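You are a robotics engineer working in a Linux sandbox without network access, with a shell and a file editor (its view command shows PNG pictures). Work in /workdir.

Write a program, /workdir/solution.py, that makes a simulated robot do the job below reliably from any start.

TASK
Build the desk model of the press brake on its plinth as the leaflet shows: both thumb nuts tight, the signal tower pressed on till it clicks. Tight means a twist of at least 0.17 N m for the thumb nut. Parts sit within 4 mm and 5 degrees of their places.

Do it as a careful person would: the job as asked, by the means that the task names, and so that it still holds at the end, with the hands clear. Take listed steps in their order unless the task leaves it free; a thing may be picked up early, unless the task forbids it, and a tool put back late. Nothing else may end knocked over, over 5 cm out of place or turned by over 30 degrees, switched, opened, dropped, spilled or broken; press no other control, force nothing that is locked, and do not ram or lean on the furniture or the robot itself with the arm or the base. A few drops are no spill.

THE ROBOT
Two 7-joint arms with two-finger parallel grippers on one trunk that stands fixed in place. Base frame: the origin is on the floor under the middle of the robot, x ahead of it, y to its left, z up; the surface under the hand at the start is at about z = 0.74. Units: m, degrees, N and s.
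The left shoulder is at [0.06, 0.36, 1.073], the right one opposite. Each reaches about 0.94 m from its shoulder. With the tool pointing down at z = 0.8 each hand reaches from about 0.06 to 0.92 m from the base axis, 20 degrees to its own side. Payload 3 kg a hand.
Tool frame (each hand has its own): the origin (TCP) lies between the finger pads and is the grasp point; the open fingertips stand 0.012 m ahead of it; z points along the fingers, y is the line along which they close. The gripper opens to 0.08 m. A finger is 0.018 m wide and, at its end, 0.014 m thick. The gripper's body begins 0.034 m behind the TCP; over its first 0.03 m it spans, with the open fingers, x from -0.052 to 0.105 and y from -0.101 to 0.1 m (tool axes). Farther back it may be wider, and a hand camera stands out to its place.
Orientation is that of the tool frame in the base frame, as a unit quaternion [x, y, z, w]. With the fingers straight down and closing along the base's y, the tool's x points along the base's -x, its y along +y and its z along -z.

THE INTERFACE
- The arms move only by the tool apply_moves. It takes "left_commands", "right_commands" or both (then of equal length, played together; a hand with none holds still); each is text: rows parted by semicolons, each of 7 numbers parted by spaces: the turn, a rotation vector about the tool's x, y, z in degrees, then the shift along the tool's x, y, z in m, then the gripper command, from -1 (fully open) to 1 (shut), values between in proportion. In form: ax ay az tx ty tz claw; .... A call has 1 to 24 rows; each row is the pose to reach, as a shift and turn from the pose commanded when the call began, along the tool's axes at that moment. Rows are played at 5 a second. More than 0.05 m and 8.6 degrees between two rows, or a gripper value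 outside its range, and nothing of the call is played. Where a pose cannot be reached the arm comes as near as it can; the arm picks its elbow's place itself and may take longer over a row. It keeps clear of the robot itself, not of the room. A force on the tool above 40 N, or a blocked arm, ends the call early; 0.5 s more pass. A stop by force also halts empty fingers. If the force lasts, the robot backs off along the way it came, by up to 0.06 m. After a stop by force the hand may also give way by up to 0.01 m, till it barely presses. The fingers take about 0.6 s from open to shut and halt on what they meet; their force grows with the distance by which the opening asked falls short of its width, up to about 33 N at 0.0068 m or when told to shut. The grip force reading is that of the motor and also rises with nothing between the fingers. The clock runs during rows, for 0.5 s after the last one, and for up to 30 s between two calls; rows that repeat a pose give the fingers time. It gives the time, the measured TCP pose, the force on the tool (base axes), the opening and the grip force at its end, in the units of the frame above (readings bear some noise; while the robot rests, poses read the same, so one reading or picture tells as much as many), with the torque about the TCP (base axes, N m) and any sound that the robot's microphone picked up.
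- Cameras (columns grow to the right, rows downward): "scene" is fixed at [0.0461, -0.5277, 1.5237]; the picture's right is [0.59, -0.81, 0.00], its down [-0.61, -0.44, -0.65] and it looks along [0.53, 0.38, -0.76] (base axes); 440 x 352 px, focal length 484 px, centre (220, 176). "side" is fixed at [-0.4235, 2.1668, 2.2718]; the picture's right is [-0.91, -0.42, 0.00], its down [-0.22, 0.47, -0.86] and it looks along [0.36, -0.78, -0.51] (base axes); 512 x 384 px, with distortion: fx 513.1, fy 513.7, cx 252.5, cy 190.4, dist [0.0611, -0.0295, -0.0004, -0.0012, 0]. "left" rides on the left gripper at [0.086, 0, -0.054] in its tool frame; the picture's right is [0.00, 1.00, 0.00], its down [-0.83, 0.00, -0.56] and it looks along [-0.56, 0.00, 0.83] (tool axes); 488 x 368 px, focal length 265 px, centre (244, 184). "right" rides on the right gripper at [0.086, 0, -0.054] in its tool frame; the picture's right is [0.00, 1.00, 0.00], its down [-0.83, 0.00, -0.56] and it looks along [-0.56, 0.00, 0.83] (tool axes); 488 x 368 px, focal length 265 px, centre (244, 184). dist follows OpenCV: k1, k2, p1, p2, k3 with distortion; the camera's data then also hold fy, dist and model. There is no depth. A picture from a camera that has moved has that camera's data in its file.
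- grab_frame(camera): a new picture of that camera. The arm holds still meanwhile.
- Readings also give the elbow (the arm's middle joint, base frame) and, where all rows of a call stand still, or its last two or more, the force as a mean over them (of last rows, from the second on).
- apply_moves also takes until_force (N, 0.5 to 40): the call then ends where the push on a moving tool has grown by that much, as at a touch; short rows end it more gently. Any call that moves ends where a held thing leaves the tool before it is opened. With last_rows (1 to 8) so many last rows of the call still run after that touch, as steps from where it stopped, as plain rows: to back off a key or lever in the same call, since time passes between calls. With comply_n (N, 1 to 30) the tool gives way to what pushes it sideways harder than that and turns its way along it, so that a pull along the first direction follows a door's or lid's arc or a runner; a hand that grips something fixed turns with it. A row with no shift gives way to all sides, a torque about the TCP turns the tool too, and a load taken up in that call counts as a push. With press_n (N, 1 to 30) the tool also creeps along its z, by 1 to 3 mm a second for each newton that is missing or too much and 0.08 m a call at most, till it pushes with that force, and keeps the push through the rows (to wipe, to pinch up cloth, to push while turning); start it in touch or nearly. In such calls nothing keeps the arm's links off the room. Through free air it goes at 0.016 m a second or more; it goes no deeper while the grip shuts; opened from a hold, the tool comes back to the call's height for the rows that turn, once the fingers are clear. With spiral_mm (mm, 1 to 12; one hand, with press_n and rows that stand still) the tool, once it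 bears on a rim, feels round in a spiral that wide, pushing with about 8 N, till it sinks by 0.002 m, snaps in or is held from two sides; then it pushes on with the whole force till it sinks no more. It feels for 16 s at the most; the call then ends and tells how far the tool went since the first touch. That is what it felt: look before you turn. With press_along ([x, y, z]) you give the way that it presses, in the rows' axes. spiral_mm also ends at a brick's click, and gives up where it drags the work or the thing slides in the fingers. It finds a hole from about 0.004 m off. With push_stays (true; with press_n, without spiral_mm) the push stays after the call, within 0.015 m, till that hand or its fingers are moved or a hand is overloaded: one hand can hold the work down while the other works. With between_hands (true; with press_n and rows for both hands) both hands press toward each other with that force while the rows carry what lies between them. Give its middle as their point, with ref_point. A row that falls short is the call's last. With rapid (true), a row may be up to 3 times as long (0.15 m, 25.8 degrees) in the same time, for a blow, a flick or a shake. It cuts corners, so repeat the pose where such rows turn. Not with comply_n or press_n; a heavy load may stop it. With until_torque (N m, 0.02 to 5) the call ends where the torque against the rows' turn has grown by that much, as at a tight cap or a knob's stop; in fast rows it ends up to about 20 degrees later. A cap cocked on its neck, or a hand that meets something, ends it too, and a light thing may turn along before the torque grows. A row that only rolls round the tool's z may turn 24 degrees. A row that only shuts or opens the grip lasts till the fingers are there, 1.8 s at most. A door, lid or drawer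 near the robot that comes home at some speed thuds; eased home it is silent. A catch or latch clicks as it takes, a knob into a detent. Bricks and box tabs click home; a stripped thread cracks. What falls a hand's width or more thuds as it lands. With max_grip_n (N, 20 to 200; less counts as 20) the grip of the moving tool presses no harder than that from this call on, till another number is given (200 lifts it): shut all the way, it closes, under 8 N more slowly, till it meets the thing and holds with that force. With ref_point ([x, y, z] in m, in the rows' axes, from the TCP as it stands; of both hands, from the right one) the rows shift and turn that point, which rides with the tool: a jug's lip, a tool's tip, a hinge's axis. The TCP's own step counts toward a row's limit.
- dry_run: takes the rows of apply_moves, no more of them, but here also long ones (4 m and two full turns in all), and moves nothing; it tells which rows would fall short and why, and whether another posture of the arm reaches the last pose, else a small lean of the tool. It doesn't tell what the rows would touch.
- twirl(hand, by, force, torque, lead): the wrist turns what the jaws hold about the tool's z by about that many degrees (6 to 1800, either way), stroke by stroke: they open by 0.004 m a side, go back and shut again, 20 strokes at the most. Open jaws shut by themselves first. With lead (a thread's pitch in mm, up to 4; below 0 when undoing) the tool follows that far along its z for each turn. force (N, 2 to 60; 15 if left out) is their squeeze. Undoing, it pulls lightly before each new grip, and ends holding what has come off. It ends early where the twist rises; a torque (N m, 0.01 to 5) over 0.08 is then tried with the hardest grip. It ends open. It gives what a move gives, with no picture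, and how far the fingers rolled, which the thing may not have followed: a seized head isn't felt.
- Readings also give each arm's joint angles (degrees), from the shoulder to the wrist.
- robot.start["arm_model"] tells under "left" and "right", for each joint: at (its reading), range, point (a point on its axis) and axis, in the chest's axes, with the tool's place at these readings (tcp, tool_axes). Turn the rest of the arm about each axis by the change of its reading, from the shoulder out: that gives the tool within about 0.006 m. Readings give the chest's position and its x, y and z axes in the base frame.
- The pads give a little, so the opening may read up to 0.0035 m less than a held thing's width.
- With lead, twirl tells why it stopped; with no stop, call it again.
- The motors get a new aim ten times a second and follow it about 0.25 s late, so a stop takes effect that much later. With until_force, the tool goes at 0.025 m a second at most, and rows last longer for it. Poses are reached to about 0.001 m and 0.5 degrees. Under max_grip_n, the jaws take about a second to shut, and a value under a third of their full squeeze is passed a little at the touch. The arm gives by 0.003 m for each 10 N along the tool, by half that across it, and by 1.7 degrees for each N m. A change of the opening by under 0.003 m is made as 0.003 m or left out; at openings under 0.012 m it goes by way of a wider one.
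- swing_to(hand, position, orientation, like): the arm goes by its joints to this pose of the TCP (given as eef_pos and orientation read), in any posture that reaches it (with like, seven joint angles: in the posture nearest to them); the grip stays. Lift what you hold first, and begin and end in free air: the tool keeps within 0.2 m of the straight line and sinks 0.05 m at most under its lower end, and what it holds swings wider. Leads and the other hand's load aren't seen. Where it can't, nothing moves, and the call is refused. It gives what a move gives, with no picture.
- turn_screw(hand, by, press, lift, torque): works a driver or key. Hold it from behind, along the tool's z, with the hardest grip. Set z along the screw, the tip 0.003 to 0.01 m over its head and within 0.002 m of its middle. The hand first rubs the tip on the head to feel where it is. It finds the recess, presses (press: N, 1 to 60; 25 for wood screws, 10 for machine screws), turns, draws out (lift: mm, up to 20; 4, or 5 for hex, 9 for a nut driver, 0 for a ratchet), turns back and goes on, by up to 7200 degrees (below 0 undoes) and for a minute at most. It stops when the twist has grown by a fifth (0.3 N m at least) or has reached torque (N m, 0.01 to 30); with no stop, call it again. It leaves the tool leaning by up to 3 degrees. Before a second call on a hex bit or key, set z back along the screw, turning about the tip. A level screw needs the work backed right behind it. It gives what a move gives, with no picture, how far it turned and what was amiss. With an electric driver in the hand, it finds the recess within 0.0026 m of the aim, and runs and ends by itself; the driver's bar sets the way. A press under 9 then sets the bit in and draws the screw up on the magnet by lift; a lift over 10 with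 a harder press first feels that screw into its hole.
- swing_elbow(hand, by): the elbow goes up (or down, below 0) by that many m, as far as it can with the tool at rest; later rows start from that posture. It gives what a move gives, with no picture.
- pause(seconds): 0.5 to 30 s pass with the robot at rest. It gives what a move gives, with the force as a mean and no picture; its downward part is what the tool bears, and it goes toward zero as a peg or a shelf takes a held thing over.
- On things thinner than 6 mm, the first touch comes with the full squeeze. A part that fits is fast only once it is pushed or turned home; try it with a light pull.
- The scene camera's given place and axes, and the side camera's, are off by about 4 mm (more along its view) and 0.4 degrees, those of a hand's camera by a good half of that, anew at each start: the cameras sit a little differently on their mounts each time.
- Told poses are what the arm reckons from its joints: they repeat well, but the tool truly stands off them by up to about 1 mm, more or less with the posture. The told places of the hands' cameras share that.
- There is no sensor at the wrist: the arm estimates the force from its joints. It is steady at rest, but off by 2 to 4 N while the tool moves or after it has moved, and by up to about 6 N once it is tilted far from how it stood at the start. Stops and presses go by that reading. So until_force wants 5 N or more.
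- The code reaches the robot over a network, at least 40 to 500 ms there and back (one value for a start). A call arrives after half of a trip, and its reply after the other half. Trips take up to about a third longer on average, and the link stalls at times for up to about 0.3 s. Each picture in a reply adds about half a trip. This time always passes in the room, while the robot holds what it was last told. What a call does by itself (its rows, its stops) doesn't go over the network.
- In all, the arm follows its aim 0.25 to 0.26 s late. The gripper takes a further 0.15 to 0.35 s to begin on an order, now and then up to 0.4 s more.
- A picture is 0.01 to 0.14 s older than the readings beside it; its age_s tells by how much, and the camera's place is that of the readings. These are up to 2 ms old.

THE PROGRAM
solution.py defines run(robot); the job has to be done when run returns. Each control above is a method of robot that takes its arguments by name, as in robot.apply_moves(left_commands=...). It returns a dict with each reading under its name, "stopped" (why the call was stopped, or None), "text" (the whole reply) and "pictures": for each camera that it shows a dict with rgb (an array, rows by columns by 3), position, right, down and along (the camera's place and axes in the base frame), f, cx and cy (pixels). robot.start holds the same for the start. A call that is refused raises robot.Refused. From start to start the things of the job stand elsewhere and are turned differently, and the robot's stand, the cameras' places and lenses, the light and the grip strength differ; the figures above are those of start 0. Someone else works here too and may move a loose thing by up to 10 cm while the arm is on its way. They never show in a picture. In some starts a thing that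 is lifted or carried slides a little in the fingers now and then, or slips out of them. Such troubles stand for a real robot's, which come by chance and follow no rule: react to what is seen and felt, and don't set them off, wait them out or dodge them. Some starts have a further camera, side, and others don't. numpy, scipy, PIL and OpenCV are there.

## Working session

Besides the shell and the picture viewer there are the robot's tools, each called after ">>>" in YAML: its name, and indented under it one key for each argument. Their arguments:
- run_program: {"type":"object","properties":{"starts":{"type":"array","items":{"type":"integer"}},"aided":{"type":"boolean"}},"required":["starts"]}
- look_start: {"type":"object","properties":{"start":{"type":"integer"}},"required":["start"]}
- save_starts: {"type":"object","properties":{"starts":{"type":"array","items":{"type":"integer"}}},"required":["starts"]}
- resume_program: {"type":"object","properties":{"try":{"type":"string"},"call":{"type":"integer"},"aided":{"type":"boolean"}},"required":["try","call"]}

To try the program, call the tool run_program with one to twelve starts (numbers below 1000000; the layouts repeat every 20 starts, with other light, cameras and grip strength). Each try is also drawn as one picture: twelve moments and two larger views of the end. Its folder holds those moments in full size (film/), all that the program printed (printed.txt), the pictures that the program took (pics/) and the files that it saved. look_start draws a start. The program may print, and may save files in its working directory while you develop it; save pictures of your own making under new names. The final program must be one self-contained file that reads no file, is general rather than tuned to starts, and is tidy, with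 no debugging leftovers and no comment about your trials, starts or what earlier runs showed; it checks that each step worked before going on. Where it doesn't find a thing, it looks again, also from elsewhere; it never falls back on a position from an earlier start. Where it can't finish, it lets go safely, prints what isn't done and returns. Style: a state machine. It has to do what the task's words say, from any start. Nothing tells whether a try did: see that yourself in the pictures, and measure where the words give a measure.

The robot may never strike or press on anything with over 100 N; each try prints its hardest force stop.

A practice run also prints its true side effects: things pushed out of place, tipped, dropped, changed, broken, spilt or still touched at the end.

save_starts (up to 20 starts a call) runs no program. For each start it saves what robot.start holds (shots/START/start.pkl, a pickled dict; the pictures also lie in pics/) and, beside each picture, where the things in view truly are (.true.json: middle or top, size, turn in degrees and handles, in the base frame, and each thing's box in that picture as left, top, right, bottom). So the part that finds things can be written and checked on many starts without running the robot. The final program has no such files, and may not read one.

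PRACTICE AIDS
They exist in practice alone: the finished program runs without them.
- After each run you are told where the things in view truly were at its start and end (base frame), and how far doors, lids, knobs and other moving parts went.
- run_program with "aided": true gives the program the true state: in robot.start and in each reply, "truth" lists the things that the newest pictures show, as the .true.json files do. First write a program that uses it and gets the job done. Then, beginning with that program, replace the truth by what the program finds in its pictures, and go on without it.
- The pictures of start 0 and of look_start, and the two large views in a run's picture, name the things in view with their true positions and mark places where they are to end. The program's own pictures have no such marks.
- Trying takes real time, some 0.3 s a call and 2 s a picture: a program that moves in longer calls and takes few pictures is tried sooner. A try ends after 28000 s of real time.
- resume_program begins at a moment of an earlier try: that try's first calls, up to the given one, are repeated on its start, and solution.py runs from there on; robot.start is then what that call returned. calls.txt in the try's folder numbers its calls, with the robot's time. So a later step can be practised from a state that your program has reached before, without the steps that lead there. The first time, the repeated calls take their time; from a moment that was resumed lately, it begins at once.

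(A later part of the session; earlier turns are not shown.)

```bash
cd /workdir && cat src/b_models.py && cat src/d_arm.py
```

```text
# ---------------------------------------------------------------- the kit (sizes in mm)

TABLE_Z = 0.74
MODEL_HEIGHT = 0.19
HAND = [(-21, 21, -102, 102, -70, -35), (-32, 32, -104, 104, -125, -70), (-54, -20, -19, 19, -82, -41),
        (66, 106, -22, 22, -80, -34), (20, 80, -8, 8, -95, -55), (-62, 62, -62, 62, -260, -105)]


class Kind:
    """One sort of thing. Its z is up when it is in place, and the fingers close along its y.

    symmetry: the turn about z after which it looks the same (0: any turn)
    grips: x and z of each grasp point, the width between the fingers there and their turn, if any; the best first
    travel: how far above its place it may first touch the model
    leeway: how far above its place it may stop without having landed on an edge
    bypass: where, from its place, it comes down to get past a neighbour
    """

    def __init__(self, name, prisms, symmetry=360, grips=(), travel=15, leeway=4, bypass=None):
        self.name, self.prisms, self.symmetry, self.turns = name, prisms, symmetry, symmetry > 0
        self.grips, self.travel, self.leeway = grips, travel * MM, leeway * MM
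        self.bypass = np.array(bypass or (0, 0, travel)) * MM
        self.corners = np.vstack([prism.corners for prism in prisms])
        self.middle = (self.corners.min(0) + self.corners.max(0)) / 2
        self.extent = np.ptp(self.corners, axis=0)
        self.size = np.linalg.norm(self.extent)
        spacing = max(6 * MM, self.size / 40)
        self.cloud = np.vstack([self.corners] + [prism.edges(np.ones(3), spacing)[0] for prism in prisms]
                               + [prism.faces(2 * spacing)[0] for prism in prisms])
        faces = [prism.faces(max(2 * MM, self.size / 40)) for prism in prisms]
        self.patches, self.normals = map(np.vstack, zip(*faces))
        self.colours = [prism.colour for prism, (points, _) in zip(prisms, faces) for _ in points]

    def alike(self, frame):
        """The poses in which it looks the same as in this one."""
        return [frame @ turn("z", degrees) for degrees in range(0, 360, self.symmetry or 15)]

    def on_table(self, frame):
        return raised(frame, -self.elevation(frame))

    def elevation(self, frame):
        return apply(frame, self.corners)[:, 2].min() - TABLE_Z


def plate(outline, colour):
    return Prism("y", -1.5, 1.5, outline, colour=colour)


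def drum(radius, low, high, colour, bore=0.0, x=0.0):
    return Prism("z", low, high, *[circle(r, x) for r in (radius, bore) if r], colour=colour)


def tab(half):
    return [(half - 2, -15), (half, -12), (half, 0)]


def notch(depth):
    return [(57, 0), (60, 6), (60, depth), (64, depth), (64, 6), (67, 0), (74, 0)]


def slot(x, y, half_x=2.2, half_y=2.2):
    return rectangle(x - half_x, x + half_x, y - half_y, y + half_y)


PLINTH = Kind("plinth", [Prism(
    "z", -18, 0, rectangle(-106, 106, -60, 60), slot(16, -32, half_x=40.7), slot(16, 10, half_x=20.7),
    slot(-46, 16, half_y=30.7), slot(78, 16, half_y=30.7), circle(5.6, -90, -40), circle(5.6, -90, 36),
    colour="light")])
PLATE_RACK = Kind("rack of plates", [Prism(
    "z", -18, -1, rectangle(-84, 84, -72, 122), slot(0, -50, half_x=20.7), slot(0, 0, half_x=40.7),
    slot(0, 50, half_x=74.7), slot(0, 100, half_x=46.7), colour="light")])
FRAME_RACK = Kind("rack of frames", [Prism(
    "z", -18, -1, rectangle(-120, 60, -62, 62), slot(-96, 0, half_y=30.7), slot(-46, 0, half_y=30.7),
    slot(0, 0, half_y=30.7), circle(5.6, 42, -32), circle(5.6, 42, 32), colour="light")])
BOARDS = (PLINTH, PLATE_RACK, FRAME_RACK)
LEAFLET = Kind("leaflet", [Prism("x", -210, 210, [(0, 0), (148, 257), (175, 0)], colour="light")])

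GAUGE = Kind("back gauge", [
    plate(mirrored(tab(19.7) + [(25.9, 0), (25.9, 30.3), (43.9, 30.3), (43.9, 48)]), "grey"),
    block(-36, -28, -14.4, -1.5, 42.8, 47.4, "yellow"), block(28, 36, -14.4, -1.5, 42.8, 47.4, "yellow")],
    grips=[(0, 36, 3), (0, 44, 3), (14, 44, 3), (-14, 44, 3)])
BED = Kind("bed", [
    plate(mirrored(tab(39.7) + [(69.9, 0), (69.9, 44), (52.2, 44), (50.3, 41), (50.3, 36)]), "grey")],
    symmetry=180, grips=[(0, 27, 3), (0, 33, 3), (35, 32, 3), (-35, 32, 3), (61, 39, 3), (-61, 39, 3)])
DIE = Kind("die", [
    Prism("x", -50, 50, mirrored([(1.85, 8), (1.85, 1.5), (2.85, 0), (7, 0), (7, 16), (3.5, 16), (0.01, 12)]),
          colour="grey")], symmetry=180, grips=[(0, 14.5, 14), (25, 14.5, 14), (-25, 14.5, 14)], travel=16)
FRAME = Kind("side frame", [
    plate([(-22, -15), (34, -15), (36, -12), (36, 0), (46, 0), (46, 120), (37.2, 120), (36, 117), (36, 104),
           (32, 104), (32, 117), (30.8, 120), (-38.8, 120), (-40, 117), (-40, 98), (-44, 98), (-44, 117),
           (-45.2, 120), (-52, 120), (-52, 80), (4, 80), (10, 74), (10, 36), (4, 30), (-39, 30), (-39, 0),
           (-24, 0), (-24, -12)], "teal"),
    drum(2.9, 120, 130, "grey")], grips=[(17, 107, 3), (17, 114, 3), (-17, 107, 3), (-22, 114, 3)], bypass=(3, 0, 44))
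TIE_BAR = Kind("tie bar", [plate(mirrored(notch(22) + [(74, 37.3)]), "grey")],
               symmetry=180, grips=[(0, 31, 3), (35, 33, 3), (-35, 33, 3)], travel=38)
RAM = Kind("ram", [
    plate(mirrored(notch(28) + [(74, 49.8), (53, 49.8), (51.5, 45), (30.5, 45), (29, 49.8)]), "red"),
    plate(rectangle(-46, 46, -14, 0), "grey")],
    symmetry=180, grips=[(0, 38, 3), (0, 45, 3), (35, 41, 3), (-35, 41, 3)], travel=50)
HOUSING = Kind("drive housing", [
    Prism("y", -10.1, 3.2, mirrored([(12.6, 0), (14.1, 1), (14.1, 40.9)]), colour="teal"),
    block(-12.3, 12.3, -10.4, -10.1, 2.9, 38.3, "cream"),
    Prism("x", -9.8, 9.8, [(3.2, 36.4), (7.5, 36.4), (7.5, 24.6), (10.4, 24.6), (10.4, 39.1), (3.2, 39.1)],
          colour="teal")], grips=[(0, 35, 20.7), (0, 35, 29.4, 90)], travel=18, leeway=3, bypass=(0, -2, 43))
COVER = Kind("top cover", [
    Prism("z", 0, 3, rectangle(-74, 74, -24, 24), circle(3.6, -62), circle(3.6, 62), colour="dark"),
    block(-23.5, 23.5, -16.9, 16.9, 3, 19.5, "dark"), drum(2.8, 19.5, 29, "grey")],
    symmetry=180, grips=[(0, 18, 34), (0, 18, 47, 90)], travel=10)
NUT = Kind("thumb nut", [drum(6.8, 0, 6.1, "yellow"), drum(11.6, 6.1, 13.3, "yellow", bore=2.4)],
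           symmetry=0, grips=[(0, 15, 24)], travel=7, leeway=10)
TOWER = Kind("signal tower", [
    drum(6.8, 0, 9.5, "dark"), drum(6.8, 9.5, 16.6, "green"), drum(6.8, 16.6, 24, "yellow"), drum(6.8, 24, 31, "red")],
    symmetry=0, grips=[(0, 22, 14), (0, 29, 14)], travel=10, leeway=5)
POST = Kind("fence post", [drum(4.6, -13.5, 0, "red"), drum(6.7, 0, 77, "red"), drum(2.8, 77, 91, "red")],
            symmetry=0, grips=[(0, 93, 6)], leeway=8)
PANEL = Kind("fence panel", [
    Prism("y", -1.5, 1.5, rectangle(-30, 30, 0, 76), rectangle(-26, 26, 4, 36.5), rectangle(-26, 26, 39.5, 72),
          colour="dark"),
    drum(8, 67.3, 76, "dark", bore=3.5, x=-38), drum(8, 67.3, 76, "dark", bore=3.5, x=38)],
    symmetry=180, grips=[(21, 80, 3), (-21, 80, 3), (41, 81.5, 16, -7), (-41, 81.5, 16, -7)], travel=81)

# From afar the die's groove looks like its slot, so it may be taken to stand the other way up.
OVERTURN = pose(DIE.middle) @ turn("x", 180) @ pose(-DIE.middle)

# The turns from upright in which a dropped part can come to rest.
FALLS = {
    GAUGE: [("x", 78), ("x", -90)], BED: [("x", 90)], TIE_BAR: [("x", 90)], RAM: [("x", 90)], PANEL: [("x", 85)],
    FRAME: [("x", 89), ("x", -89)], DIE: [("x", 90), ("x", 180)], COVER: [("x", 113), ("x", 146)],
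    HOUSING: [("x", 90), ("x", -82), ("y", 90), ("y", -90), ("x", 180)],
    NUT: [("y", 51), ("y", 90), ("y", 180)], TOWER: [("y", 90), ("y", 180)], POST: [("y", 90)]}

# Low grips by which a plate in the plinth serves as its handle.
HANDLES = {BED: [(0, 16, 3), (30, 16, 3), (-30, 16, 3), (55, 17, 3), (-55, 17, 3)], GAUGE: [(0, 20, 3), (0, 28, 3)]}


class Thing:
    """A thing and where it is believed to be (None: not known).

    seat: its place in the plinth's frame; bearers: the things that it is set on
    rack, berth: the rack that it comes in and its place there
    """

    def __init__(self, kind, seat=None, bearers=(), rack=None, berth=None):
        self.kind, self.seat, self.bearers, self.rack, self.berth = kind, seat, list(bearers), rack, berth
        self.pose = None
        self.fitted = self.fastened = False

    @property
    def middle(self):
        return apply(self.pose, self.kind.middle)

    @property
    def cloud(self):
        return apply(self.pose, self.kind.cloud)

    @property
    def fallen(self):
        return not (self.rack or self.fitted) and (self.berth is not None or lean(self.pose) > 5)


def place(x, y, z, degrees=0):
    return shift(x * MM, y * MM, z * MM) @ turn("z", degrees)


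def make_kit():
    """The plinth, the two racks, the leaflet, and the parts of each of the leaflet's steps."""
    plinth, plates, frames = Thing(PLINTH, seat=np.eye(4)), Thing(PLATE_RACK), Thing(FRAME_RACK)
    gauge = Thing(GAUGE, place(16, 10, 0), [plinth], plates, place(0, -50, 0))
    bed = Thing(BED, place(16, -32, 0), [plinth], plates, place(0, 0, 0))
    die = Thing(DIE, place(16, -32, 28), [bed])
    sides = [Thing(FRAME, place(x, 10, 0, 90), [plinth], frames, place(berth, -6, 0, 90))
             for x, berth in ((-46, -96), (78, -46))]
    ram = Thing(RAM, place(16, -32, 70), sides, plates, place(0, 100, -1))
    tie_bar = Thing(TIE_BAR, place(16, 44, 82), sides, plates, place(0, 50, -15))
    housings = [Thing(HOUSING, place(x, -37.6, 78.5), [ram]) for x in (-25, 57)]
    cover = Thing(COVER, place(16, 10, 120), sides)
    nuts = [Thing(NUT, place(x, 10, 123), [cover] + sides) for x in (-46, 78)]
    tower = Thing(TOWER, place(16, 10, 139.5), [cover])
    posts = [Thing(POST, place(-90, y, 0), [plinth], frames, place(42, berth, -1))
             for y, berth in ((36, -32), (-40, 32))]
    panel = Thing(PANEL, place(-90, -2, 10.3, 90), posts, frames, place(0, 0, -15, 90))
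    steps = [[gauge, bed], [die], sides, [ram, tie_bar], housings, [cover], nuts, [*posts, tower], [panel]]
    return plinth, [plates, frames], Thing(LEAFLET), steps
# ---------------------------------------------------------------- the arms

DOWN = turn("y", 180)
LENS = pose((0.086, 0, -0.054)) @ turn("y", -34.2) @ turn("z", 90)
FULL_OPENING = 0.08
FINGERTIP = 0.012
RELEASE_ROOM = 6 * MM
UPPER_ARM, FOREARM = 0.327, 0.393


def tool(position, yaw=0.0, pitch=0.0):
    """Fingers down, the camera toward the robot at yaw 0; pitch swings the fingers away from the camera."""
    return pose(position) @ turn("z", yaw) @ turn("y", -pitch) @ DOWN


def backed(target, distance):
    return target @ shift(z=-distance)


def withdrawn(target, distance):
    """The pose as nearly above the target as the fingers get without a move along the line on which they close."""
    return pose(distance * unit(UP - target[2, 1] * target[:3, 1])) @ target


def looking(target, distance, yaw, pitch):
    """The tool pose whose camera has the target a little above the middle of its picture."""
    result = tool((0, 0, 0), yaw, pitch)
    return pose(target - apply(result @ LENS, [0, -0.12 * distance, distance])) @ result


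class Arm:
    """One arm. Its poses are true ones: what the joints tell, put right by the bias that the camera found."""

    def __init__(self, robot, side):
        self.robot, self.side = robot, side
        self.sign = 1 if side == "left" else -1
        self.shoulder = np.add(robot.start["chest position"], robot.start["arm_model"][side]["point"][0])
        self.other = None
        self.reply = robot.start
        self.bias = np.zeros(3)
        self.mount = np.eye(4)
        self.woods = []
        self.sounds = ""
        self.commanded = self.told
        self.asked_opening = FULL_OPENING
        self.rest = tool((0.6, 0.39 * self.sign, 1.24))

    def read(self, name):
        return self.reply[f"{self.side}_{name}"]

    @property
    def told(self):
        return pose(self.read("eef_pos"), Rotation.from_quat(self.read("orientation")).as_matrix())

    @property
    def pose(self):
        return pose(self.bias) @ self.told

    @property
    def aim(self):
        return pose(self.bias) @ self.commanded

    @property
    def at_rest(self):
        return gap(self.aim, self.rest)[0] < 0.02

    def joints(self, target):
        """The elbow, standing as high as it can, the wrist, and the direction from the wrist to the tool's axis."""
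        knuckle, axis, elbow = apply(target, [0, 0, -0.207]), target[:3, 2], self.shoulder
        for _ in range(2):
            outward = unit(knuckle - elbow - (knuckle - elbow) @ axis * axis)
            line = knuckle - 0.088 * outward - self.shoulder
            length, along = np.linalg.norm(line), unit(line)
            ahead = np.clip((length ** 2 + UPPER_ARM ** 2 - FOREARM ** 2) / (2 * length), -UPPER_ARM, UPPER_ARM)
            elbow = self.shoulder + ahead * along + np.sqrt(UPPER_ARM ** 2 - ahead ** 2) * unit(UP - along[2] * along)
        return elbow, self.shoulder + line, outward

    def bulk(self, target, opening):
        """Middles and half sizes, in the tool's frame, of boxes round the fingers (six), hand, wrist and forearm."""
        half = opening / 2 / MM
        boxes = [(-10, 10, side * (half + inner), side * (half + outer), back, front) for side in (1, -1)
                 for inner, outer, back, front in ((0, 14, -6, 12), (9, 20, -16, -6), (10, 25.5, -37, -16))]
        ends = np.reshape(boxes + HAND, (-1, 3, 2)) * MM
        elbow, wrist, outward = self.joints(target)
        joints = wrist + np.vstack([np.outer([-0.06, 0.06], np.cross(target[:3, 2], outward)),
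                                    np.outer([0.25, 0.5, 0.75], elbow - wrist)])
        return (np.vstack([ends.mean(2), apply(inverse(target), joints)]),
                np.vstack([np.ptp(ends, axis=2) / 2, np.full((2, 3), 0.05), np.full((3, 3), 0.06)]))

    def hull(self, target, opening, margin=0.0):
        """Points all over the outside of those boxes, in the base frame."""
        middles, halves = self.bulk(target, opening)
        return apply(target, np.vstack(middles[:, None] + (halves[:, None] + margin) * BOX_LATTICE))

    @property
    def cloud(self):
        return self.hull(self.aim, FULL_OPENING, 0.015)

    def strain(self, target):
        """How near a pose is to the end of the arm's length or of its last joint's turn: 1 is at the end."""
        _, wrist, outward = self.joints(target)
        roll = np.degrees(np.arctan2(-outward @ target[:3, 1], -outward @ target[:3, 0]))
        stretch = np.linalg.norm(wrist - self.shoulder)
        straight = unit(wrist - self.shoulder) @ target[:3, 2]
        return max((stretch - 0.61) / 0.1, (abs(wrap(roll + 45 * self.sign)) - 110) / 45, (straight - 0.6) / 0.3, 0)

    def highest(self, target, height):
        """The pose straight above the target that is as near to the height as the arm reaches."""
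        above = (raised(target, rise) for rise in np.arange(height - target[2, 3], 0, -0.01))
        return next((top for top in above if self.strain(top) <= 1), target)

    def twist(self, target):
        """The tool's yaw, counted the way round that the last joint can go."""
        x, y = target[:2, 3] - self.shoulder[:2]
        middle = np.degrees(np.arctan2(y, x)) - 45 * self.sign
        return middle + wrap(heading(target @ DOWN) - middle)

    def path(self, start, goal, step, degrees=7.5):
        """Evenly spaced poses along a straight line, without the start."""
        ends = []
        for end in (start, goal):
            twist = self.twist(end)
            ends.append(np.r_[offset(end @ DOWN @ turn("z", -twist)), np.radians(twist)])
        change = ends[1] - ends[0]
        count = max(np.linalg.norm(change[:3]) / step, np.degrees(np.linalg.norm(change[3:])) / degrees, 1)
        between = np.linspace(ends[0], ends[1], int(np.ceil(count)) + 1)[1:]
        return [nudge(values) @ turn("z", np.degrees(values[6])) @ DOWN for values in between]

    def rows(self, poses):
        claw = 1 - 2 * self.asked_opening / FULL_OPENING
        changes = np.array([offset(inverse(self.aim) @ target) for target in poses])
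        changes[:, 5] = np.unwrap(changes[:, 5])
        text = "; ".join(" ".join(f"{value:.5f}" for value in (*np.degrees(change[3:]), *change[:3], claw))
                         for change in changes)
        return {f"{self.side}_commands": text}

    def go(self, *goals, step=0.04, hold=0, **options):
        """Moves through the goals. Tells whether the tool went all the way."""
        poses = [self.aim]
        for goal in goals:
            poses += self.path(poses[-1], goal, step)
        poses = poses[1:] + poses[-1:] * hold
        return all(self.play(poses[first:first + 24], **options) for first in range(0, len(poses), 24))

    def play(self, poses, **options):
        self.reply = self.robot.apply_moves(**self.rows(poses), **options)
        self.sounds += str(self.reply.get("heard", ""))
        self.commanded = pose(-self.bias) @ poses[-1]
        distance, angle = gap(self.commanded, self.told)
        arrived = not self.reply["stopped"] and distance < 4 * MM and angle < 3
        weight = 0.25 if arrived and "press_n" not in options else 1.0
        self.commanded = self.commanded @ nudge(weight * offset(inverse(self.commanded) @ self.told))
        return arrived

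    def sweep(self, *goals, step=0.04):
        """A long move through free air. The elbow, which sags sideways over such moves, is raised after it."""
        arrived = self.go(*goals, step=step, hold=3)
        sideways = unit(np.cross(self.joints(self.aim)[1] - self.shoulder, UP))
        if abs((self.read("elbow") - self.shoulder) @ sideways) > 0.03:
            self.reply = self.robot.swing_elbow(hand=self.side, by=0.1)
            self.go(self.aim, hold=1)
        return arrived

    def roll(self, degrees, position, rate=23.0, **options):
        """Turns the tool about its own axis on its way to a position close by. Tells whether it went all the way."""
        shares = np.linspace(0, 1, int(abs(degrees) / rate) + 2)[1:]
        return self.play([pose(share * (position - self.aim[:3, 3])) @ self.aim @ turn("z", share * degrees)
                          for share in shares], **options)

    def roll_room(self):
        """How far the last joint can turn the tool back (below 0) and on."""
        return np.array([-140, 140]) + self.sign * (self.read("joint angles")[6] + 45)

    def set_opening(self, opening):
        self.asked_opening = min(opening, FULL_OPENING)
        self.go(hold=2)

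    def loosen(self, width):
        self.set_opening(max(self.read("opening"), width) + RELEASE_ROOM)

    def holds(self, width):
        return max(1.2 * MM, width - 3.6 * MM) < self.read("opening") < width + 2.2 * MM

    def look(self):
        picture = self.robot.grab_frame(camera=self.side)["pictures"][self.side]
        return View(picture, self, self.other)
```

```bash
cd /workdir && cat src/c_vision.py
```

```text
# ---------------------------------------------------------------- seeing

COLOURS = ("wood", "grey", "light", "dark", "teal", "green", "red", "yellow", "cream")
IN_ANY_LIGHT = {"light": "grey", "dark": "grey"}
EDGE_ANGLES = np.arange(0, 180, 15)


def fingers(opening):
    """The two fingers, a little oversize, in the tool's frame."""
    outline = np.array([(-1, 13), (15, 13), (15, -5), (27, -26), (27, -41), (9, -41), (9, -7), (-1, -7)])
    return [Prism("x", -11, 11, (outline + (opening / 2 / MM, 0)) * (side, 1)) for side in (1, -1)]


def hand(opening):
    return fingers(opening) + [block(*box) for box in HAND]


def wood_hue(shades):
    """The hue of the table's wood under any colour cast: the most common one that lies a known step from grey."""
    counts = cv2.GaussianBlur(cv2.calcHist([shades], (0, 1), None, (100, 100), (-1, 1, -1, 1)), (0, 0), 1)
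    pairs = counts * np.roll(counts, (11, 15), (0, 1))
    return np.add(np.unravel_index(pairs.argmax(), pairs.shape), 0.5) / 50 - 1


def colour_masks(image, woods):
    """Sorts the pixels by colour. The standard is the table's wood, whose shades in one camera gather in woods."""
    logs = np.log(cv2.GaussianBlur(image, (0, 0), 0.8) + 3)
    shades = np.dstack([logs[..., 0] - logs[..., 1], logs[..., 1] - logs[..., 2], logs[..., 1]])
    hue = np.median(woods, 0)[:2] if woods else wood_hue(shades)
    brown = (np.abs(shades[..., :2] - hue) < (0.11, 0.15)).all(2)
    woods.append(np.median(shades[brown], 0) if brown.any() else (*hue, 4.5))
    red, yellow, light = np.moveaxis(shades - (*np.median(woods, 0)[:2], woods[-1][2]), 2, 0)
    black = (np.abs(red + 0.1) < 0.22) & (np.abs(yellow + 0.25) < 0.18) & (light < -0.7)
    grey = (np.abs(red + 0.22) < 0.1) & (np.abs(yellow + 0.31) < 0.12) | black
    pink = (red > -0.08) & (yellow < 0.4 * red - 0.21) & (light > -0.5)
    masks = {"wood": (np.abs(red) < 0.07) & (np.abs(yellow) < 0.12),
             "grey": grey, "light": grey & (light > -0.6), "dark": grey & (light < -0.4),
             "teal": (red < -0.36) & (yellow < -0.2), "green": (red < -0.3) & (yellow > -0.2),
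             "red": (red > 0.38) | pink, "yellow": (yellow > 0.25) & (np.abs(red) < 0.38),
             "cream": (np.abs(red + 0.17) < 0.1) & (np.abs(yellow + 0.15) < 0.1)}
    return np.dstack([masks[colour] for colour in COLOURS])


def edge_strength(slope, brightness):
    contrast = (slope / (brightness + 40)) ** 2
    return contrast / (contrast + 0.05 ** 2)


def edge_maps(image, weights=1.0):
    """For each direction, how near each pixel is to a strong edge that faces that way, from 0 to 255."""
    dx, dy = (cv2.Sobel(image, -1, *order, scale=1 / 8) for order in ((1, 0), (0, 1)))
    slope = np.sqrt((dx ** 2 + dy ** 2).sum(2))
    angle = np.arctan2(2 * (dx * dy).sum(2), (dx ** 2 - dy ** 2).sum(2)) / 2
    grid, across = np.float32(np.dstack(np.indices(slope.shape)[::-1])), np.dstack([np.cos(angle), np.sin(angle)])
    beside = np.maximum(*(cv2.remap(slope, grid + side * across, None, cv2.INTER_LINEAR) for side in (1, -1)))
    strength = np.uint8(255 * weights * (slope >= beside) * edge_strength(slope, image.mean(2)))
    sharp = strength[..., None] * (np.abs(wrap(np.degrees(angle)[..., None] - EDGE_ANGLES, 180)) < 22)
    return np.max([np.uint8(share * cv2.dilate(sharp, np.ones((size, size), np.uint8)))
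                   for size, share in ((1, 1), (3, 0.75), (5, 0.45), (9, 0.28), (15, 0.16), (27, 0.08))], 0)


def in_sight(points, eye, solids):
    """Which of the points the eye sees past the solids (each a pose and its prisms)."""
    seen = np.ones(len(points), bool)
    for frame, prisms in solids:
        local, local_eye = apply(inverse(frame), points), apply(inverse(frame), eye)
        for prism in prisms:
            seen[seen] = np.isinf(prism.meets(local[seen], local_eye))
    return seen


class View:
    """A picture from a hand's camera."""

    def __init__(self, picture, arm, other):
        self.arm, self.focal = arm, picture["f"]
        self.centre = np.array([picture["cx"], picture["cy"]]) - 0.5
        axes = np.array([picture["right"], picture["down"], picture["along"]]).T
        self.told_camera = pose(picture["position"], Rotation.from_matrix(axes).as_matrix())
        self.hands = [(arm.pose, fingers(arm.read("opening"))), (other.pose, hand(other.read("opening")))]
        self.image = cv2.GaussianBlur(picture["rgb"].astype(np.float32), (0, 0), 0.6)
        self.colours, self.edges = colour_masks(self.image, arm.woods), edge_maps(self.image)

    @property
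    def camera(self):
        return pose(self.arm.bias) @ self.told_camera @ self.arm.mount

    def pixels(self, local):
        return self.centre + self.focal * local[..., :2] / np.maximum(local[..., 2:], 0.01)

    def project(self, points):
        return self.pixels(apply(inverse(self.camera), points))

    def sample(self, maps, layers, points, moves):
        """The value of each point's layer of the maps at its place in the picture, after each of the moves."""
        frames = inverse(self.camera) @ moves
        pixels = self.pixels(points @ frames[:, :3, :3].transpose(0, 2, 1) + frames[:, None, :3, 3]) + 0.5
        columns, rows = (np.clip(pixels[..., axis], 0, maps.shape[1 - axis] - 1).astype(int) for axis in (0, 1))
        return maps[rows, columns, layers]

    def shows(self, points, world):
        """Which of the points are in the picture, hidden neither by a thing nor by a hand."""
        seen = (np.abs(self.project(points) - self.centre) < self.centre - 3).all(1)
        seen[seen] = in_sight(points[seen], self.camera[:3, 3], self.solids(world))
        return seen

    def solids(self, world):
        return self.hands + [(thing.pose, thing.kind.prisms) for thing in world if thing.pose is not None]

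    def uncovered(self, world):
        """The pixels that show neither a known thing nor a finger."""
        mask = np.ones(self.image.shape[:2], np.uint8)
        for frame, prisms in self.solids(world):
            for prism in prisms:
                corners = self.project(apply(frame, prism.corners)).round().astype(np.int32)
                cv2.fillConvexPoly(mask, cv2.convexHull(corners), 0)
        return cv2.erode(mask, np.ones((5, 5), np.uint8)) > 0


class Outline:
    """The edges of some things that one view should show, and the edges that it does show near them."""

    def __init__(self, things, view, world):
        points, spans = [], []
        for thing in things:
            eye = apply(inverse(thing.pose), view.camera[:3, 3])
            for prism in thing.kind.prisms:
                middles, pieces = prism.edges(eye, 5 * np.linalg.norm(eye - thing.kind.middle) / view.focal)
                points.append(apply(thing.pose, middles))
                spans.append(pieces @ thing.pose[:3, :3].T)
        points, spans = np.vstack(points), np.vstack(spans)
        seen = view.shows(points, world)
        self.view, self.points, self.pixels = view, points[seen], view.project(points[seen])
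        self.along = (view.project(self.points + 0.1 * spans[seen]) - self.pixels) * 10
        self.across = unit(self.along)[:, ::-1] * (1, -1)
        self.weights = np.minimum(np.linalg.norm(self.along, axis=1) / 5, 2.5)

    def slopes(self, pivot):
        """By how many pixels each edge moves for a shift or turn of the things along the pivot's axes."""
        moved = [apply(pivot @ nudge(step) @ inverse(pivot), self.points) for step in np.eye(6) * 1e-5]
        return ((self.view.project(np.array(moved)) - self.pixels) * self.across).sum(2).T / 1e-5

    def nearest(self, reach):
        """For each piece, the distance (px) and the strength of the likeliest edge on a line across it."""
        steps = np.arange(-3, 3.1, 0.5)
        line = self.pixels[:, None] + steps[:, None] * self.across[:, None]
        profile = sum(cv2.remap(self.view.image, np.float32(line + part * self.along[:, None]), None,
                                cv2.INTER_CUBIC, borderMode=cv2.BORDER_REPLICATE) for part in (-0.3, 0, 0.3)) / 3
        slope = np.linalg.norm(profile[:, 2:] - profile[:, :-2], axis=2)
        before, here, after = slope[:, :-2], slope[:, 1:-1], slope[:, 2:]
        peak = (here > before) & (here >= after)
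        distances = steps[2:-2] + 0.25 * (after - before) / np.where(peak, 2 * here - before - after + 1e-6, np.inf)
        strengths = peak * edge_strength(here, profile[:, 2:-2].mean(2)) * np.exp(-2 * (distances / reach) ** 2)
        best = np.arange(len(strengths)), strengths.argmax(1)
        return distances[best], strengths[best]

    def scores(self, moves):
        """How much of the outline lies on the picture's edges after each of the moves."""
        some = slice(None, None, len(self.points) // 300 + 1)
        layers = np.round(np.degrees(np.arctan2(*self.across[some].T[::-1])) / EDGE_ANGLES[1]).astype(int)
        found = self.view.sample(self.view.edges, layers % len(EDGE_ANGLES), self.points[some], moves)
        return found @ self.weights[some] * some.step


class Skin:
    """The patches of some things' surface that one view should show, with their colours and areas (px)."""

    def __init__(self, things, view, world):
        points = np.vstack([apply(thing.pose, thing.kind.patches) for thing in things])
        normals = np.vstack([thing.kind.normals @ thing.pose[:3, :3].T for thing in things])
        seen = view.shows(points, world)
        self.view, self.points = view, points[seen]
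        self.colours = np.array([COLOURS.index(IN_ANY_LIGHT.get(colour, colour))
                                 for thing in things for colour in thing.kind.colours])[seen]
        self.areas = apparent_areas(self.points, normals[seen], view.camera[:3, 3]) * view.focal ** 2

    def scores(self, moves):
        """The area that has the right colour in the picture after each of the moves."""
        some = slice(None, None, len(self.points) // 150 + 1)
        found = self.view.sample(self.view.colours, self.colours[some], self.points[some], moves)
        return found @ self.areas[some] * self.areas.sum() / (self.areas[some].sum() + 1e-6)


def apparent_areas(points, normals, eye):
    return np.abs(((points - eye) * normals).sum(1)) / np.linalg.norm(points - eye, axis=1) ** 3


def right_colour(skins, moves):
    return sum(skin.scores(moves) for skin in skins) / (sum(skin.areas.sum() for skin in skins) + 5)


def outlines(things, views, world):
    return [outline for outline in (Outline(things, view, world) for view in views) if len(outline.points)]


def slack(x=0.0, y=0.0, z=0.0, roll=0.0, pitch=0.0, yaw=0.0):
    """How far a thing may be from where it is believed to be, in mm and degrees along its own axes."""
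    return np.r_[x * MM, y * MM, z * MM, np.radians([roll, pitch, yaw])]


def least_change(slopes, distances, weights, spread, so_far):
    """One least-squares step toward the picture's edges, drawn back to where the unknowns began."""
    scaled = slopes * spread
    normal = scaled.T @ (scaled * weights[:, None]) + np.eye(len(spread))
    return spread * np.linalg.solve(normal, scaled.T @ (weights * distances) - so_far / np.maximum(spread, 1e-9))


def evolve(merit, size=48, generations=24):
    """The six numbers from -1 to 1 of the greatest merit, by differential evolution."""
    dice = np.random.default_rng(0)
    herd = dice.uniform(-1, 1, (600, 6)) * np.linspace(0, 1, 600)[:, None] ** 0.5
    merits = merit(herd)
    fittest = np.argsort(-merits)[:size]
    herd, merits = herd[fittest], merits[fittest]
    for _ in range(generations):
        leaders = herd[dice.choice(np.argsort(-merits)[:size // 6], size)]
        young = np.clip(herd + 0.6 * (leaders - herd + dice.permutation(herd) - dice.permutation(herd)), -1, 1)
        young_merits = merit(young)
        better = young_merits > merits
        herd[better], merits[better] = young[better], young_merits[better]
    return herd[merits.argmax()]


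def align(things, views, world, bounds, pivot=None):
    """Moves the things as one body till they lie on what the pictures show.

    The bounds hold along the pivot's axes; without one, along those of the first thing.
    """
    pivot = things[0].pose if pivot is None else pivot
    first_poses = [thing.pose for thing in things]

    def moves(steps):
        return pivot @ nudge(steps) @ inverse(pivot)

    def move(step):
        for thing, first in zip(things, first_poses):
            thing.pose = moves(step) @ first

    def merit(shares):
        trials = moves(shares * bounds)
        return (sum(line.scores(trials) for line in lines) * (0.3 + right_colour(skins, trials))
                * (1 - 0.015 * (shares[:, bounds > 0] ** 2).sum(1)))

    lines, skins = outlines(things, views, world), [Skin(things, view, world) for view in views]
    found = evolve(merit) * bounds if lines else np.zeros(6)
    for reach in (2.0, 1.5, 1.5):
        move(found)
        lines = outlines(things, views, world)
        if lines:
            distances, strengths = np.hstack([line.nearest(reach) for line in lines])
            found += least_change(np.vstack([line.slopes(pivot @ nudge(found)) for line in lines]), distances,
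                                  strengths * np.concatenate([line.weights for line in lines]), bounds / 2, found)
    move(found)


def edge_match(things, views, world):
    """The share of the things' edges that the pictures bear out."""
    seen = outlines(things, views, world)
    return sum(line.weights @ line.nearest(2.0)[1] for line in seen) / (sum(line.weights.sum() for line in seen) + 3)


def colour_match(things, views, world):
    """The share of the things' surface that has the right colour in the pictures."""
    return right_colour([Skin(things, view, world) for view in views], np.eye(4)[None])[0]


def calibrate(arms, plinth, views, world):
    """Finds how each camera sits on its hand, and each arm's bias, from views of the plinth from all round."""
    first, sightings = plinth.pose, []
    for view in views:
        plinth.pose = first
        align([plinth], [view], world, slack(8, 8, 6, yaw=1))
        align([plinth], [view], world, slack(1, 1, 2, 1, 1, 0.5))
        if edge_match([plinth], [view], world) > 0.55:
            line = Outline([plinth], view, world)
            distances, strengths = line.nearest(1.5)
            sightings.append((view, apply(inverse(plinth.pose), line.points),
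                              line.pixels + line.across * distances[:, None],
                              line.across * np.sqrt(strengths * line.weights)[:, None]))
    spread = np.concatenate([slack(9, 9, yaw=3)] + [np.r_[slack(2, 2, 3, 0.3, 0.3, 0.3), [0.5 * MM] * 3]] * len(arms))

    def misfits(scaled):
        values = scaled * spread
        plinth.pose = first @ nudge(values)
        for arm, own in zip(arms, values[6:].reshape(-1, 9)):
            arm.mount, arm.bias = nudge(own), own[6:]
        return np.concatenate([scaled] + [((view.project(apply(plinth.pose, points)) - pixels) * across).sum(1)
                                          for view, points, pixels, across in sightings])

    misfits(least_squares(misfits, np.zeros(len(spread))).x)
    return all(sum(view.arm is arm for view, *_ in sightings) >= 5 for arm in arms)


class Chart:
    """What a set of views shows of the table, apart from the things that are known, as a map from above."""

    CELL, CORNER, SHAPE = 0.003, np.array([0.2, -0.81]), (300, 540)

    def __init__(self, views, world):
        self.views = [(view, view.uncovered(world)) for view in views]
        self.places = self.CORNER + self.CELL * np.dstack(np.indices(self.SHAPE))
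        self.layers = {}

    def layer(self, colour, height):
        """For each cell, the share of the views that show the colour at that height above it."""
        level = round(height / 0.006)
        if (colour, level) not in self.layers:
            votes = np.zeros((*self.SHAPE, 2), np.float32)
            for view, uncovered in self.views:
                plane = (inverse(view.camera) @ shift(*self.CORNER, TABLE_Z + level * 0.006))[:3, [1, 0, 3]]
                lens = np.array([[view.focal, 0, view.centre[0]], [0, view.focal, view.centre[1]], [0, 0, 1]])
                shown = view.colours[..., COLOURS.index(colour)] & uncovered
                votes += cv2.warpPerspective(np.float32(np.dstack([shown, uncovered])),
                                             lens @ plane * (self.CELL, self.CELL, 1), self.SHAPE[::-1],
                                             flags=cv2.INTER_LINEAR | cv2.WARP_INVERSE_MAP)
            self.layers[colour, level] = votes[..., 0] / (votes[..., 1] + 0.2)
        return self.layers[colour, level]

    def presence(self, points, colours):
        """For each cell taken as the origin, the share of the points that are seen in their colours."""
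        return sum(np.roll(self.layer(colour, point[2]), -np.round(point[:2] / self.CELL).astype(int), (0, 1))
                   for point, colour in zip(points, colours)) / len(points)

    def guesses(self, things, yaws, table, count=3):
        """The likeliest moves on the table for a group of things that stands at the base's origin."""
        points = np.vstack([apply(thing.pose, thing.kind.patches) for thing in things]) - TABLE_Z * UP
        colours = np.concatenate([thing.kind.colours for thing in things])
        areas = np.linalg.norm(np.vstack([thing.kind.normals for thing in things]), axis=1) * (points[:, 2] < 0.09)
        some = np.random.default_rng(0).choice(len(points), 70, p=areas / areas.sum())
        low, high = points.min(0) / MM - 9, points.max(0) / MM + 9
        border = block(low[0], high[0], low[1], high[1], 0, 1)
        around = border.lift(border.rim((high - low)[:2].sum() * MM / 14)[0], 0)
        scores = np.array([self.presence(apply(turn("z", yaw), points[some]), colours[some])
                           * (0.2 + self.presence(apply(turn("z", yaw), around), ["wood"] * len(around)))
                           for yaw in yaws])
        best = scores.max(0) * ((self.places > table[0] + 0.01) & (self.places < table[1] - 0.04)).all(2)
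        for _ in range(count):
            cell = np.unravel_index(best.argmax(), self.SHAPE)
            if best[cell] > 0.05:
                yield shift(*self.places[cell]) @ turn("z", yaws[scores[:, cell[0], cell[1]].argmax()])
            best[np.linalg.norm(self.places - self.places[cell], axis=2) < 0.025] = 0

    def table(self):
        """The least and the greatest x and y of the table's top."""
        wood = cv2.morphologyEx(np.uint8(self.layer("wood", 0) > 0.5), cv2.MORPH_OPEN, np.ones((9, 9), np.uint8))
        rows, columns = np.flatnonzero(wood.sum(1) > 40), np.flatnonzero(wood.sum(0) > 30)
        return self.places[rows[0], columns[0]], self.places[rows[-1], columns[-1]]
```

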